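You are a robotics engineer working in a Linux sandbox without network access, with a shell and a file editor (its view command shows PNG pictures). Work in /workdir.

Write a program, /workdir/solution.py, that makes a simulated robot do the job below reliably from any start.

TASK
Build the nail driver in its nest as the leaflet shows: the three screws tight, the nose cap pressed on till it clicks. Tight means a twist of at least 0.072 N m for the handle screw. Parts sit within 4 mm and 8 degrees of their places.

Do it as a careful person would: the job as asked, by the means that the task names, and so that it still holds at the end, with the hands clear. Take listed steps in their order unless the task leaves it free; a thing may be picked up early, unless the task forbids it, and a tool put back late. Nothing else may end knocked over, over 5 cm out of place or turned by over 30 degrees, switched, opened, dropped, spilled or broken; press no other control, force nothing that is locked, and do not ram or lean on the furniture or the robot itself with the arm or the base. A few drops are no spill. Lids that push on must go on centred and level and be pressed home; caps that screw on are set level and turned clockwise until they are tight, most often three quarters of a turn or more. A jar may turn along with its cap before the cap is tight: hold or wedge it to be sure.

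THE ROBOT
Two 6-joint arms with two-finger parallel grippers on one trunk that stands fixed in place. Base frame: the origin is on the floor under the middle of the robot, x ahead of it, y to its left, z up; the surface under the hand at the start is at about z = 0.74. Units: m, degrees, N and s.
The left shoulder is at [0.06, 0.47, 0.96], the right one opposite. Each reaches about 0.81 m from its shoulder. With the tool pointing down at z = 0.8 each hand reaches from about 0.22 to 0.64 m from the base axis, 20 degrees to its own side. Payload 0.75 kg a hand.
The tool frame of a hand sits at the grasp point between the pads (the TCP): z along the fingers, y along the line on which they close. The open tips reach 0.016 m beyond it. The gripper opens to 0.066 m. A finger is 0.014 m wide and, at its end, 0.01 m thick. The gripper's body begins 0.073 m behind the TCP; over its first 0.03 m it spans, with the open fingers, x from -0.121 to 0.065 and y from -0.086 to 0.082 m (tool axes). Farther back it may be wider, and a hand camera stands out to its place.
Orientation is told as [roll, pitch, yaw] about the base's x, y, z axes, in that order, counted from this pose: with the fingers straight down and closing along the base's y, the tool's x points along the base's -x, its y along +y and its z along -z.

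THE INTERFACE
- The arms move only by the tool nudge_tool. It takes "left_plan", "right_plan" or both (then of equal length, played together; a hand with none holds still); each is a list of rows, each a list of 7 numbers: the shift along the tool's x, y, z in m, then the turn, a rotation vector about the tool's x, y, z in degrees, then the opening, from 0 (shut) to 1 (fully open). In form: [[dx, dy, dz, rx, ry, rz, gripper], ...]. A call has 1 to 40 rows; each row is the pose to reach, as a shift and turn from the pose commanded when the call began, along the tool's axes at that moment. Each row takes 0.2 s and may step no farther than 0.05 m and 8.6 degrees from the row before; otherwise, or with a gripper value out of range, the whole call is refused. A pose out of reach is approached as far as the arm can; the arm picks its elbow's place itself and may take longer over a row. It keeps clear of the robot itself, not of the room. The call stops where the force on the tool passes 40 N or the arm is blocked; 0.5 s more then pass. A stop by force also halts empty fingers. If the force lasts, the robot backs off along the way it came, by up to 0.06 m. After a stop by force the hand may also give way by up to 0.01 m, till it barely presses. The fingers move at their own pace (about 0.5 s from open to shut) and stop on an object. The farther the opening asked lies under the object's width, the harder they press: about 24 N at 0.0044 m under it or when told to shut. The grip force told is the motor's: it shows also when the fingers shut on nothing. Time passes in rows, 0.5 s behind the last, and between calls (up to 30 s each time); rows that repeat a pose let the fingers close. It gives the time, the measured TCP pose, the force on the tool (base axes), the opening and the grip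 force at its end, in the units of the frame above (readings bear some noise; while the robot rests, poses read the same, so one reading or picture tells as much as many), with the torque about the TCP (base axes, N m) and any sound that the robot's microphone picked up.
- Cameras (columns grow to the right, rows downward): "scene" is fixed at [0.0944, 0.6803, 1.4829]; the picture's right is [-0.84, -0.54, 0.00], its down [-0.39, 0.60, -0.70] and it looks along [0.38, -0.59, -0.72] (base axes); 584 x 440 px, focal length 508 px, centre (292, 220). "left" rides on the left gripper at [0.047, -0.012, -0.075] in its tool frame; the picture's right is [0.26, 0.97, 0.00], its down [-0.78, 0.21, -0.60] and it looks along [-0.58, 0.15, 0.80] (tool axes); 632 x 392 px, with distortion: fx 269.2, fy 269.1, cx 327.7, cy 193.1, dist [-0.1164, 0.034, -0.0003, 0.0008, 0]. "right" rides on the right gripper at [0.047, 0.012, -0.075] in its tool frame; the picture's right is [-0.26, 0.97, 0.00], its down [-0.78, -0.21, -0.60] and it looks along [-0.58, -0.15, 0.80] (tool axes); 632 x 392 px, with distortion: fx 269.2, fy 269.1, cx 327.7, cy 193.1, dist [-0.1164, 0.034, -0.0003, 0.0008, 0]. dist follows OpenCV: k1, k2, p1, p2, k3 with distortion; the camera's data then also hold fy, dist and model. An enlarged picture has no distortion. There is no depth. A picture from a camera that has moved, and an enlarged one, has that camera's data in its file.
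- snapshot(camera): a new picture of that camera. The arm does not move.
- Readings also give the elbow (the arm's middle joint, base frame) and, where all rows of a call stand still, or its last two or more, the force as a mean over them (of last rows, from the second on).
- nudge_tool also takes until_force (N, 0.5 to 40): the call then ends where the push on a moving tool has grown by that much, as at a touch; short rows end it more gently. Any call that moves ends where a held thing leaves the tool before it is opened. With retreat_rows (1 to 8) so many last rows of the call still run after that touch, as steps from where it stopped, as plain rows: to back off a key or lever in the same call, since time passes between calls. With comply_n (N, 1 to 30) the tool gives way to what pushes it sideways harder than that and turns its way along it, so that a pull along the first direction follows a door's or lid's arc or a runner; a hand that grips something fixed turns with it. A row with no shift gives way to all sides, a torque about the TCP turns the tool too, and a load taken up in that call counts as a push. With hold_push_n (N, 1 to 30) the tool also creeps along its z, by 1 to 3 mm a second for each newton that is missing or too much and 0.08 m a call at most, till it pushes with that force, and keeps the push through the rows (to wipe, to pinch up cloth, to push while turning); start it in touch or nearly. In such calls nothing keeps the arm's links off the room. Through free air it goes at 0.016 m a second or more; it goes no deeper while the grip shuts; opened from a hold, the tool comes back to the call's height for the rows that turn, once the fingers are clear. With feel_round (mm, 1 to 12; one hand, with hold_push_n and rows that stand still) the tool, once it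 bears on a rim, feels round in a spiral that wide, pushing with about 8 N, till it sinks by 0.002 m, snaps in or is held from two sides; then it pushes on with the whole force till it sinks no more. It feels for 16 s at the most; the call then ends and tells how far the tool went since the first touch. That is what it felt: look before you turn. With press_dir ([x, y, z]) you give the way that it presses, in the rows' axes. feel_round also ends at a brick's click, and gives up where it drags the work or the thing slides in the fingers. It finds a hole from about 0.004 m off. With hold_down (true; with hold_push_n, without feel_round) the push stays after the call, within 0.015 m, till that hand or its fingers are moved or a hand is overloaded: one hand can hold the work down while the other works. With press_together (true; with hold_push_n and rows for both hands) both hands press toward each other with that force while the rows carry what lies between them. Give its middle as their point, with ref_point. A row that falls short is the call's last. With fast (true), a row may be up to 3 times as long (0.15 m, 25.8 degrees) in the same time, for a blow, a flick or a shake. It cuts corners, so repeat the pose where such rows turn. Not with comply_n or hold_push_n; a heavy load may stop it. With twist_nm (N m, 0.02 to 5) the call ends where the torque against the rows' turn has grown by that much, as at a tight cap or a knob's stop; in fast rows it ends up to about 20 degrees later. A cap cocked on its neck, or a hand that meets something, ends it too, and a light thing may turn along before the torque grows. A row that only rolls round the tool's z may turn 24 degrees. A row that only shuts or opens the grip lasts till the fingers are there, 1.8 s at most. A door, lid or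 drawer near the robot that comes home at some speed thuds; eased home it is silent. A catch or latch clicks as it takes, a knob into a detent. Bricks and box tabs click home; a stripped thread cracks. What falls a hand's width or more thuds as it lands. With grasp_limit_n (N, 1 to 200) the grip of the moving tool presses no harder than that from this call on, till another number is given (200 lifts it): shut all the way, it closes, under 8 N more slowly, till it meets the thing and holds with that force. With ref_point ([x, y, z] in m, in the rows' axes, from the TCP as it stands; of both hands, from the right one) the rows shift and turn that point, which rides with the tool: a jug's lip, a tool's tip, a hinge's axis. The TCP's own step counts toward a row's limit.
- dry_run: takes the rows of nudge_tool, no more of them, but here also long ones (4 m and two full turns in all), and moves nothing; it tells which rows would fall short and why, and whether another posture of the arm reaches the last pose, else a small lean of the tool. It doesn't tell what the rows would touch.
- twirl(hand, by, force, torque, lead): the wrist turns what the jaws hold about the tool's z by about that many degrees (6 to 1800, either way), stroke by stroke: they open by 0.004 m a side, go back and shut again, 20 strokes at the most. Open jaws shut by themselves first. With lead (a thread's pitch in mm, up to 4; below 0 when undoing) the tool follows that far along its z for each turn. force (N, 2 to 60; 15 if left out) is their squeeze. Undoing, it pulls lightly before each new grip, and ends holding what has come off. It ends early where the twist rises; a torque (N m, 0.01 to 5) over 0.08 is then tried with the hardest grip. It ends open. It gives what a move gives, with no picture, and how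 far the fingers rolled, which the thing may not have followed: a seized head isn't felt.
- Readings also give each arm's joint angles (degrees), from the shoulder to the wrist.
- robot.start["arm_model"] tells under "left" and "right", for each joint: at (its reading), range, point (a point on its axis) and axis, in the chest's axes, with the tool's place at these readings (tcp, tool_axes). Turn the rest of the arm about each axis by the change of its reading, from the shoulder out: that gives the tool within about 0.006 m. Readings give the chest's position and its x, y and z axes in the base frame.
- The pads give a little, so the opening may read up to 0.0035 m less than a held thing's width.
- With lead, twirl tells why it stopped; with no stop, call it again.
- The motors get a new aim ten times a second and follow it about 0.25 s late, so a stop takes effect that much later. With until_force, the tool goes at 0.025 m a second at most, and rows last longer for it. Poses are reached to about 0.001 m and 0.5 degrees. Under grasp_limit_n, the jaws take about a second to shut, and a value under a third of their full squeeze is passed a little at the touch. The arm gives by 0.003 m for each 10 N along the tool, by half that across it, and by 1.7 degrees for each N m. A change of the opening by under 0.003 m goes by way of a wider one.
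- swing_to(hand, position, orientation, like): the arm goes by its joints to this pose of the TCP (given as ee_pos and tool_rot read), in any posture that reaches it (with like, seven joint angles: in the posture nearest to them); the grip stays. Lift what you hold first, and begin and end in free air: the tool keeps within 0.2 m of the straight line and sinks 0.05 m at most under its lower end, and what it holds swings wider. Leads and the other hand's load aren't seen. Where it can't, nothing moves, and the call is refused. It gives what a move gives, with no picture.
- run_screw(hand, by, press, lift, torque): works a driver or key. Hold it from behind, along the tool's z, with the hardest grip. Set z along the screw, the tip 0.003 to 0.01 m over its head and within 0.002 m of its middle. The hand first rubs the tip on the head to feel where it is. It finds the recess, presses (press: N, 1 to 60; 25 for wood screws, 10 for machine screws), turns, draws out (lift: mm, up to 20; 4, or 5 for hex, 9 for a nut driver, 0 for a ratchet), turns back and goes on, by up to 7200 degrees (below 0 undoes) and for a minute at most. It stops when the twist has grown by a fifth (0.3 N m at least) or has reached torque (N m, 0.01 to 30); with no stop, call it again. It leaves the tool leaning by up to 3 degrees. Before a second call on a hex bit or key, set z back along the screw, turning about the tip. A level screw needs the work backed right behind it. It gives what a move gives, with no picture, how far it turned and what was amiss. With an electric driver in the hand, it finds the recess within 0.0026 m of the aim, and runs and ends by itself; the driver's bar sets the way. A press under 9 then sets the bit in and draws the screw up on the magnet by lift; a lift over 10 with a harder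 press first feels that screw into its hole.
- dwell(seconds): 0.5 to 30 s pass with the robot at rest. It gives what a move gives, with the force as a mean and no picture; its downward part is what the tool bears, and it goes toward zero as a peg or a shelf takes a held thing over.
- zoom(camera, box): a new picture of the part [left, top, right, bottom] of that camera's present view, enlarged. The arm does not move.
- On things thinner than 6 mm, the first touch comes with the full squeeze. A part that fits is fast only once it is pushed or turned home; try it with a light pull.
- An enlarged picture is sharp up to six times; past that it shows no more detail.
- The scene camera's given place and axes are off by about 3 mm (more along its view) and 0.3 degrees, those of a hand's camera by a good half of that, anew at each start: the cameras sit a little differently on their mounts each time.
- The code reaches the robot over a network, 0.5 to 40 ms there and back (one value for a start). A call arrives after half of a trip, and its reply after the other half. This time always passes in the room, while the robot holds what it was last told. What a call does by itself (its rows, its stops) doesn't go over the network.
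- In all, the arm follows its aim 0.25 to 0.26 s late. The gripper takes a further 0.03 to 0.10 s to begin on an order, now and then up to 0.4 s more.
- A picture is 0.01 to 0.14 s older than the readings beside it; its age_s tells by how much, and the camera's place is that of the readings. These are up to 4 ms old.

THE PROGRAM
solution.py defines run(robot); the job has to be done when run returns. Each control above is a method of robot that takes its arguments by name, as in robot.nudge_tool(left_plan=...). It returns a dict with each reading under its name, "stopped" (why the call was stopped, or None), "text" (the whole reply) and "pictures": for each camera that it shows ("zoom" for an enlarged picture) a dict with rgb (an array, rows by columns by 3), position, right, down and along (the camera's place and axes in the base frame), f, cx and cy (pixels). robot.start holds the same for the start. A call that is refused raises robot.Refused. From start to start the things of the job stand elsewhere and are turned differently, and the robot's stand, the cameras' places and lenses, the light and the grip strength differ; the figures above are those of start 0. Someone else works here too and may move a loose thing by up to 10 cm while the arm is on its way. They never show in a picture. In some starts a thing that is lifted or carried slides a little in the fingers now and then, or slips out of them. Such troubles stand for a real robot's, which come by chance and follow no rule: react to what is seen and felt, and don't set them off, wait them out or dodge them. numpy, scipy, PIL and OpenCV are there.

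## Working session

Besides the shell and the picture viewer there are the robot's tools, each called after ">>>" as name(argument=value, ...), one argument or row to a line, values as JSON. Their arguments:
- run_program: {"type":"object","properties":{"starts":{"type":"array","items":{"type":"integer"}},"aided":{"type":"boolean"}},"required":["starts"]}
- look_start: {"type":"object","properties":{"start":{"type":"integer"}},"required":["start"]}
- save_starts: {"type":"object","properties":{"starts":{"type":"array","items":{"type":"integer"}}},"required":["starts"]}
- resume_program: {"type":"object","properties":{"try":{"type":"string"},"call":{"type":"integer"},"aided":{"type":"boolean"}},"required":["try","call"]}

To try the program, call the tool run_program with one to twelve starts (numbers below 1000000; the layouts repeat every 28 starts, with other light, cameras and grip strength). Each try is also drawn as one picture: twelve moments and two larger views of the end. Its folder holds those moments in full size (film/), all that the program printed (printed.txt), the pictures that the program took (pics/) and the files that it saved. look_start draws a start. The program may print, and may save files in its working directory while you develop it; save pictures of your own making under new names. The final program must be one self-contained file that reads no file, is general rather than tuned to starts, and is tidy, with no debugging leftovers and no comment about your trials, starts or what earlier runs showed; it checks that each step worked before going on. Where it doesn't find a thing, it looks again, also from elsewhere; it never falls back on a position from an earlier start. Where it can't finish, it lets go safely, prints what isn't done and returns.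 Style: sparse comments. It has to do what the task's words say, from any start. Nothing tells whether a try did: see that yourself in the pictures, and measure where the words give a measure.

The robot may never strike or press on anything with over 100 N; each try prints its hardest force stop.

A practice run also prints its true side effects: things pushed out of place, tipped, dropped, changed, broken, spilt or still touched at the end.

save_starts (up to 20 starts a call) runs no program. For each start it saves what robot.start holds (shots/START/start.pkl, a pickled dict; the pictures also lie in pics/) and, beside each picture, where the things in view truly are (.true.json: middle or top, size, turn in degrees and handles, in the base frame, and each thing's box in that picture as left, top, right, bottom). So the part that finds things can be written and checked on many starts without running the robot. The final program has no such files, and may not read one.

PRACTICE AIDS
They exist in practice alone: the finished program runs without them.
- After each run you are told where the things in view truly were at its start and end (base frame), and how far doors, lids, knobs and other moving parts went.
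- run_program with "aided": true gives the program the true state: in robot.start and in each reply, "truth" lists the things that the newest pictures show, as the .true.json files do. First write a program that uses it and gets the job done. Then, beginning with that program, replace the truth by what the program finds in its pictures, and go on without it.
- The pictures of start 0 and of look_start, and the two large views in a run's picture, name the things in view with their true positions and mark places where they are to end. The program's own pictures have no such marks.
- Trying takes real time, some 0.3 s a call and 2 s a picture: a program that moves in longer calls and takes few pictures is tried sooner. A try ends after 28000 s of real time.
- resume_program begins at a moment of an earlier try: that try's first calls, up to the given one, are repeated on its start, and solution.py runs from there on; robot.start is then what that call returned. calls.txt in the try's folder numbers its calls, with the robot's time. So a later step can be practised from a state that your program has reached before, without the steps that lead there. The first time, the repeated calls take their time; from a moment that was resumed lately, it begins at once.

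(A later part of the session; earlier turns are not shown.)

View /tmp/m.png

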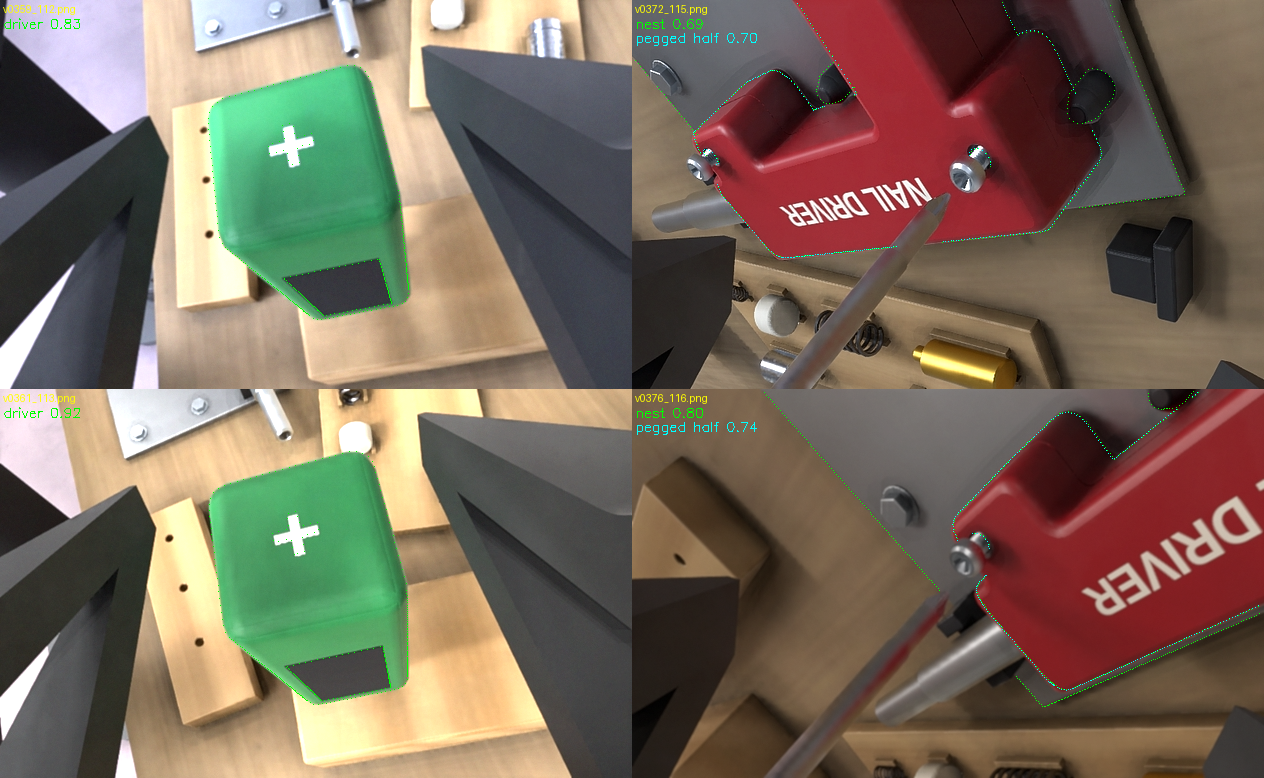

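```bash
cd /workdir; ls; wc -l src/*.py
```

```text
__pycache__
pics
runs
shots
solution.py
src
start0
tools
   89 src/a_geom.py
  149 src/b_shape.py
  167 src/c_view.py
  231 src/d_arm.py
  161 src/e_parts.py
  290 src/f_bench.py
  199 src/g_survey.py
  122 src/h_search.py
   60 src/i_plan.py
  206 src/j_hands.py
   80 src/k_driver.py
   25 src/kin0.py
  147 src/m_job.py
 1926 total
```

```bash
cd /workdir; cat src/a_geom.py src/b_shape.py src/c_view.py
```

```text
"""Builds the nail driver in its nest, guided by the hand cameras."""
import itertools
from collections import namedtuple
from contextlib import contextmanager

import cv2
import numpy as np
from scipy.optimize import least_squares
from scipy.spatial import ConvexHull, cKDTree
from scipy.spatial.transform import Rotation

MM = 0.001
DEG = np.pi / 180
TABLE = 0.74
PLATE = 0.006
X, Y, Z = np.eye(3)
inv = np.linalg.inv
norm = np.linalg.norm


class Failed(Exception):
    """A step did not work."""


# ---------------------------------------------------------------- geometry

def rot(v):
    return cv2.Rodrigues(np.asarray(v, float))[0]


def rotvec(R):
    return Rotation.from_matrix(R).as_rotvec()


def frame(R=np.eye(3), p=(0, 0, 0)):
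    T = np.eye(4)
    T[:3, :3], T[:3, 3] = R, p
    return T


def shift(x=0.0, y=0.0, z=0.0):
    """A shift given in mm."""
    return frame(p=np.array([x, y, z]) * MM)


def turn(axis, degrees):
    return frame(rot(np.asarray(axis) * degrees * DEG))


def flat(x, y, z, yaw):
    return frame(rot(Z * yaw), (x, y, z))


def twist(d):
    return frame(rot(d[3:]), d[:3])


def untwist(T):
    return np.r_[T[:3, 3], rotvec(T[:3, :3])]


def apply(T, P):
    return np.asarray(P) @ T[:3, :3].T + T[:3, 3]


def unit(v):
    return v / np.sqrt(np.sum(v * v, axis=-1, keepdims=True) + 1e-24)


def heading(T):
    return np.arctan2(T[1, 0], T[0, 0])


def angle(a, b):
    return np.arccos(np.clip(unit(a) @ unit(b), -1, 1)) / DEG


def spread(move, tilt):
    """Covariance of a pose from its deviations in mm and degrees."""
    return np.diag(np.r_[np.ones(3) * move * MM, np.ones(3) * tilt * DEG] ** 2 + 1e-14)


def carried(T, cov):
    """The covariance of a pose's error, as felt in a frame T that rides with it."""
    R, A = T[:3, :3].T, np.zeros((6, 6))
    A[:3, :3] = A[3:, 3:] = R
    A[:3, 3:] = R @ np.cross(np.eye(3), T[:3, 3]).T
    return A @ cov @ A.T


# ---------------------------------------------------------------- shapes (in mm)

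# How a thing's edge shows: weights on log RGB that fall on going outward, and on any contrast where that fails.
ANY, LIGHT, DARK = (0, 0, 0, .5), (.3, .5, .2, 0), (-.3, -.5, -.2, 0)
BLACK, STEEL, METAL = (-1.7, -.25, 1.45, 0), (-1.3, 0, .7, 0), (-1.5, 0, 1.5, .5)
GREY, GOLD, RED, GREEN = (-1.5, 0, 1.5, 0), (.6, .4, -1, 0), (1, -.7, -.3, 0), (-1, 1, 0, 0)
WOOD, PAD = (.8, .4, -.6, 0), (.3, -.8, .2, 0)


class Solid:
    """A convex body."""

    def __init__(self, corners, look=None):
        self.corners = np.asarray(corners, float) * MM
        self.planes = np.unique(ConvexHull(self.corners).equations.round(7), axis=0)
        self.look, self.centre = look, self.corners.mean(axis=0)
        self.radius = norm(self.corners - self.centre, axis=1).max() + MM

    def hides(self, eye, P, margin):
        sight, centre = P - eye, self.centre - eye
        aside = centre @ centre - (sight @ centre) ** 2 / np.einsum('ij,ij->i', sight, sight)
        near = aside < (self.radius + margin) ** 2
        if near.any():
            normals, offsets = self.planes[:, :3], self.planes[:, 3] - margin
            start, slope = normals @ eye + offsets, sight[near] @ normals.T + 1e-15
            t = -start / slope
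            near[near] = np.where(slope < 0, t, 0).max(axis=1) < np.where(slope > 0, t, 1).min(axis=1, initial=1)
        return near

    def cloud(self, step):
        points = [self.corners]
        for a, b, c in self.corners[ConvexHull(self.corners).simplices]:
            n = int(max(norm(b - a), norm(c - a), norm(c - b)) / step) + 1
            u, v = np.array(np.triu_indices(n + 1))[..., None] / n
            points.append(a + u * (b - a) + (1 - v) * (c - a))
        points = np.vstack(points)
        return points[np.unique(np.round(points / (0.7 * step)), axis=0, return_index=True)[1]]

    def top(self, T, xy):
        """The height of the body at T over these places; 0 beside it."""
        normals = self.planes[:, :3] @ T[:3, :3].T
        rise = np.where(abs(normals[:, 2]) < 1e-6, 1e-6, normals[:, 2])
        z = (normals @ T[:3, 3] - self.planes[:, 3] - xy @ normals[:, :2].T) / rise
        upper = z[..., rise > 0].min(axis=-1)
        return upper * (upper >= z[..., rise < 0].max(axis=-1))


class Rim:
    """An edge line; it runs anticlockwise round its face, seen from outside."""

    def __init__(self, points, facing=Z, look=ANY, closed=True):
        points = np.asarray(points, float) * MM
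        self.points = np.vstack([points, points[:1]]) if closed else points
        self.facing, self.look = np.asarray(facing, float), look


class Shape:
    """Solids, of which the first `surfaces` may bear other things, with more edge lines and with hollows.

    Detail finer than `grain`, such as a spring's coils, is not modelled.
    """

    def __init__(self, solids, rims=(), hollows=(), surfaces=0, grain=0.0):
        self.solids, self.rims, self.hollows = list(solids), list(rims), list(hollows)
        self.surfaces, self.grain = surfaces, grain * MM
        self.corners = np.vstack([s.corners for s in self.solids])
        self.middle = (self.corners.min(axis=0) + self.corners.max(axis=0)) / 2
        self.members = [(self, np.eye(4))]

    def hides(self, eye, P, margin):
        return np.any([s.hides(eye, P, margin) for s in self.solids], axis=0)

    def cloud(self, step):
        """Points on the solids' surfaces, about `step` mm apart."""
        return np.vstack([s.cloud(step * MM) for s in self.solids])

    def edges(self, T, step):
        """Visible edge points, their directions and looks, with the shape at T before a camera."""
        eye = inv(T)[:3, 3]
        rows = [np.zeros((0, 10))]
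        rows += [dotted(r.points, r.look, step) for r in self.rims if (eye - r.points[0]) @ r.facing > 0]
        for s in self.solids:
            seen = apply(T, s.corners)
            if s.look and seen[:, 2].min() > 0.01:
                ring = cv2.convexHull(np.float32(seen[:, :2] / seen[:, 2:]), clockwise=True, returnPoints=False)[:, 0]
                line = dotted(s.corners[np.append(ring, ring[0])], s.look, step)
                for other in self.solids:
                    if other is not s and other.look == s.look and norm(other.centre - s.centre) < other.radius + s.radius:
                        line = line[~other.hides(eye, 2 * line[:, :3] - eye, -0.2 * MM)]
                rows.append(line)
        rows = np.vstack(rows)
        return rows[~self.hides(eye, rows[:, :3], -0.2 * MM)]


class Group:
    """Shapes that are looked for together, from (shape, pose) pairs."""

    def __init__(self, members):
        self.members, self.grain = members, 0.0
        self.corners = np.vstack([apply(T, shape.corners) for shape, T in members])
        self.middle = self.corners.mean(axis=0)


def dotted(line, look, step):
    parts = np.diff(line, axis=0)
    ends = np.cumsum(norm(parts, axis=1))
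    at = np.arange(step / 2, ends[-1], step)
    k = np.searchsorted(ends, at)
    along = unit(parts[k])
    return np.hstack([line[k + 1] - along * (ends[k] - at)[:, None], along, np.tile(look, (len(at), 1))])


def circle(centre, radius, axis=Z, n=24):
    a = np.arange(n)[:, None] * 2 * np.pi / n
    u = unit(np.cross(axis, (0.6, 0.8, 0.01)))
    return np.asarray(centre) + radius * (np.cos(a) * u + np.sin(a) * np.cross(axis, u))


def lathe(profile, look=None, axis=X, at=(0, 0, 0)):
    return Solid(np.vstack([circle(at + s * axis, r, axis) for s, r in profile]), look)


def block(xs, ys, zs, look=None):
    return Solid(list(itertools.product(xs, ys, zs)), look)


def slab(xs, ys, zs, radii, bevels, look):
    """A block with rounded upright edges and bevels below and above."""
    def ring(inset, z):
        (x0, x1), (y0, y1) = np.array([xs, ys]) + (inset, -inset)
        return level(rounded(np.c_[(x0, x1, x1, x0), (y0, y0, y1, y1), radii]), z)
    return Solid(np.vstack([ring(bevels[0], zs[0]), ring(0, zs[0] + bevels[0]),
                            ring(0, zs[1] - bevels[1]), ring(bevels[1], zs[1])]), look)


def level(points, z):
    return np.c_[points, np.full(len(points), z)]


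def rounded(corners):
    """An outline from (x, y, corner radius) rows."""
    corners, out = np.array(corners, float), []
    for before, (*at, r), after in zip(np.roll(corners, 1, 0), corners, np.roll(corners, -1, 0)):
        u, v = unit(before[:2] - at), unit(after[:2] - at)
        for a in np.linspace(0, np.pi / 2, 6 if r else 1):
            out.append(at + r * (u * (1 - np.sin(a)) + v * (1 - np.cos(a))))
    return np.array(out)


# ---------------------------------------------------------------- pictures

def agreement(fall, looks):
    """How well the falls of log RGB (points, colours, rows, columns) across edge points agree with their looks."""
    shown = np.einsum('ncvu,nc->nvu', fall, np.float32(looks[:, :3]))
    shown, plain = shown / (abs(shown) + 0.08), looks[:, 3] > 0
    contrast = np.sqrt(np.einsum('ncvu,ncvu->nvu', fall[plain], fall[plain]))
    shown[plain] += contrast / (contrast + 0.16) * (1 - np.maximum(shown[plain], 0))
    return shown


class View:
    """An undistorted picture, the camera's believed pose and what is known to block its sight."""

    def __init__(self, picture, pose, blockers=()):
        self.rgb = np.ascontiguousarray(picture['rgb'])
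        self.soft = cv2.GaussianBlur(self.rgb.astype(np.float32), (0, 0), 0.7) + 10
        self.f, self.centre = picture['f'], np.array([picture['cx'], picture['cy']]) - 0.5
        self.size = np.array(self.rgb.shape[1::-1])
        self.pose = pose
        self.blockers = []
        for shape, T in blockers:
            uv = self.project(apply(T, shape.corners))
            self.blockers.append((shape, inv(T) @ pose, uv.min(axis=0) - 5, uv.max(axis=0) + 5))

    def pixels(self, P):
        """Pixels of points given in the camera's frame."""
        return self.centre + self.f * P[..., :2] / np.maximum(P[..., 2:], 1e-3)

    def project(self, P):
        return self.pixels(apply(inv(self.pose), P))

    def on_level(self, pixel, z):
        ray = np.r_[(pixel - self.centre) / self.f, 1] @ self.pose[:3, :3].T
        return self.pose[:3, 3] + ray * (z - self.pose[2, 3]) / ray[2]

    def sample(self, pixels):
        pixels = np.float32(pixels)
        return cv2.remap(self.soft, pixels[..., 0], pixels[..., 1], cv2.INTER_LINEAR, borderMode=cv2.BORDER_REPLICATE)

    def free(self, P, subject=None):
        """Which points of the camera's frame are in the picture and not hidden by anything but the subject."""
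        uv = self.pixels(P)
        ok = (P[:, 2] > 0.02) & (uv > 2).all(axis=1) & (uv < self.size - 3).all(axis=1)
        for shape, back, low, high in self.blockers:
            behind = ok & (uv > low).all(axis=1) & (uv < high).all(axis=1)
            if shape is not subject and behind.any():
                nearer = P[behind] - 5 * MM * unit(P[behind])
                ok[behind] = ~shape.hides(back[:3, 3], apply(back, nearer), 0.7 * MM)
        return ok

    def edges(self, shape, T, gap=5):
        """Edge points of the shape at T (camera's frame), their pixels, outward normals and looks."""
        step, rows = gap * np.clip(apply(T, shape.corners)[:, 2].mean(), 0.07, 3) / self.f, []
        for member, M in shape.members:
            line = member.edges(T @ M, step)
            line = line[self.free(apply(T @ M, line[:, :3]), member)]
            rows.append(np.c_[apply(M, line[:, :3]), line[:, 3:6] @ M[:3, :3].T, line[:, 6:]])
        rows = np.vstack(rows)
        uv = self.pixels(apply(T, rows[:, :3]))
        along = unit(self.pixels(apply(T, rows[:, :3] + 1e-4 * rows[:, 3:6])) - uv)
        return rows[:, :3], uv, np.c_[-along[:, 1], along[:, 0]], rows[:, 6:]

    def strength(self, uv, normals, looks, offsets):
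        """How well an edge shows at each offset along each normal."""
        at = uv[:, None] + offsets[..., None] * normals[:, None]
        inner, outer = self.sample(at - normals[:, None]), self.sample(at + normals[:, None])
        fall, light = np.log(inner / outer), (inner + outer).sum(axis=2)
        shown, plain = np.einsum('nkc,nc->nk', fall, looks[:, :3]), looks[:, 3:]
        shown = np.where((shown.max(axis=1, keepdims=True) < 0.09) & (plain > 0), plain * norm(fall, axis=2), shown)
        return shown * light / light.mean(axis=1, keepdims=True)

    def fit(self, shape, pose, cov, reach=8, start=None):
        """Fits the shape's edges, with `pose` and `cov` as the prior.

        Gives the pose, its covariance and the share of the edges that were found.
        """
        prior, weight = inv(self.pose) @ pose, inv(cov)
        T = prior if start is None else inv(self.pose) @ start
        for wide in np.geomspace(reach, 2.5, 6):
            P, uv, normals, looks = self.edges(shape, T)
            if len(P) < 8:
                return pose, cov, 0.0
            offsets = np.arange(-np.ceil(wide) - 1, np.ceil(wide) + 1.1, 0.5)
            s = self.strength(uv, normals, looks, offsets)
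            before, peak, after = s[:, :-2], s[:, 1:-1], s[:, 2:]
            merit = np.sqrt(np.maximum(peak, 0)) * (peak >= before) * (peak > after)
            pick = np.arange(len(P)), np.argmax(merit * np.exp(-(offsets[1:-1] / wide) ** 2), axis=1)
            bend = np.maximum(2 * peak[pick] - before[pick] - after[pick], 1e-6)
            found = offsets[1:-1][pick[1]] + np.clip(0.25 * (after[pick] - before[pick]) / bend, -.5, .5)
            trust = np.clip((merit[pick] ** 2 - 0.02) / 0.08, 0, 1)
            goal = uv + found[:, None] * normals
            for _ in range(4):
                seen = apply(T, P)
                miss = np.sum((goal - self.pixels(seen)) * normals, axis=1)
                slope = np.c_[normals, -np.sum(normals * seen[:, :2], axis=1) / seen[:, 2]] * self.f / seen[:, 2:]
                slope = slope @ T[:3, :3]
                J = np.c_[slope, np.cross(P, slope)]
                w = trust / (1 + (miss / (0.3 * wide)) ** 2) ** 2 / max(2.0, len(P) / 60)
                info = weight + J.T @ (w[:, None] * J)
                T = T @ twist(np.linalg.solve(info, J.T @ (w * miss) - weight @ untwist(inv(prior) @ T)))
        return self.pose @ T, inv(info), float(np.mean(trust * (abs(miss) < 1.3)))

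    def search(self, shape, poses, reach):
        """Slides each pose across the picture by up to `reach` pixels; gives the best one and where it slid to."""
        blur = max(1.0, reach / 14)
        n = int(reach / blur)
        corners = np.clip(self.project(np.vstack([apply(T, shape.corners) for T in poses])), 0, self.size)
        near = 1 - 0.1 * np.sum((np.mgrid[-n:n + 1, -n:n + 1] / max(n, 1)) ** 2, axis=0)
        low = np.int32(np.clip(corners.min(axis=0) - reach - 4, 0, self.size - 8 * blur))
        high = np.int32(np.clip(corners.max(axis=0) + reach + 4, low + 8 * blur, self.size))
        crop = self.soft[low[1]:high[1], low[0]:high[0]]
        small = cv2.GaussianBlur(np.log(cv2.resize(crop, None, fx=1 / blur, fy=1 / blur, interpolation=cv2.INTER_AREA)), (0, 0), 0.8)
        slopes = np.array([cv2.split(cv2.Sobel(small, -1, *d, ksize=1, scale=-0.5)) for d in ((1, 0), (0, 1))])
        slopes = np.pad(slopes, [(0, 0)] * 2 + [(n + 1, n + 2)] * 2)
        windows = np.lib.stride_tricks.sliding_window_view(slopes, (2 * n + 1,) * 2, (2, 3))
        results, gap = [], max(2.5 * blur, np.ptp(corners, axis=0).max() / 50)
        for pose in poses:
            T = inv(self.pose) @ pose
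            P, uv, normals, looks = self.edges(shape, T, gap)
            u, v = (np.int32((uv - low + 0.5) / blur) + 1).T
            fall = np.einsum('dcnvu,nd->ncvu', windows[:, :, v, u], np.float32(normals))
            score = agreement(fall, looks).sum(axis=0) * near
            v, u = np.unravel_index(np.argmax(score), score.shape)
            T[:2, 3] += np.array([u - n, v - n]) * blur * (apply(T, P)[:, 2].mean() if len(P) else 0) / self.f
            results.append((score.max() / (len(uv) + 10), pose, self.pose @ T))
        return max(results, key=lambda r: r[0])[1:]

    def sees(self, shape, pose):
        """The share of the shape's edges that are in sight."""
        T = inv(self.pose) @ pose
        if not self.free(apply(T, shape.corners), shape).any():
            return 0.0
        rows = shape.edges(T, np.ptp(shape.corners) / 20)
        return self.free(apply(T, rows[:, :3]), shape).sum() / max(len(rows), 1)

    def track(self, shape, poses, cov, reach):
        """Finds the shape within `reach` mm of one of these poses."""
        T = inv(self.pose) @ poses[0]
        depths = apply(T, self.edges(shape, T, 12)[0])[:, 2]
        depth = max(depths.mean() if len(depths) else 0.2, 0.05)
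        view = self.shrunk(5 * depth / (shape.grain * self.f)) if shape.grain * self.f > 5 * depth else self
        pixels = reach * MM * view.f / depth
        pose, start = view.search(shape, poses, pixels)
        return view.fit(shape, pose, cov, max(5, pixels / 8), start)

    def shrunk(self, scale):
        rgb = cv2.resize(self.rgb, None, fx=scale, fy=scale, interpolation=cv2.INTER_AREA)
        cx, cy = (self.centre + 0.5) * scale
        return View(dict(rgb=rgb, f=self.f * scale, cx=cx, cy=cy), self.pose,
                    [(shape, self.pose @ inv(back)) for shape, back, _, _ in self.blockers])

    def covered(self, solids):
        """The pixels that (solid, pose before the camera) pairs cover."""
        mask = np.zeros(self.rgb.shape[:2], np.float32)
        for solid, T in solids:
            seen = apply(T, solid.corners)
            if seen[:, 2].max() > 0.02:
                seen[:, 2] = np.maximum(seen[:, 2], 0.01)
                cv2.fillConvexPoly(mask, cv2.convexHull(np.int32(self.pixels(seen))), 1)
        return mask

    def clear(self):
        """The pixels that show nothing known, bare surfaces aside."""
        known = [(solid, inv(back)) for shape, back, _, _ in self.blockers for solid in shape.solids[shape.surfaces:]]
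        return 1 - cv2.dilate(self.covered(known), np.ones((7, 7)))
```

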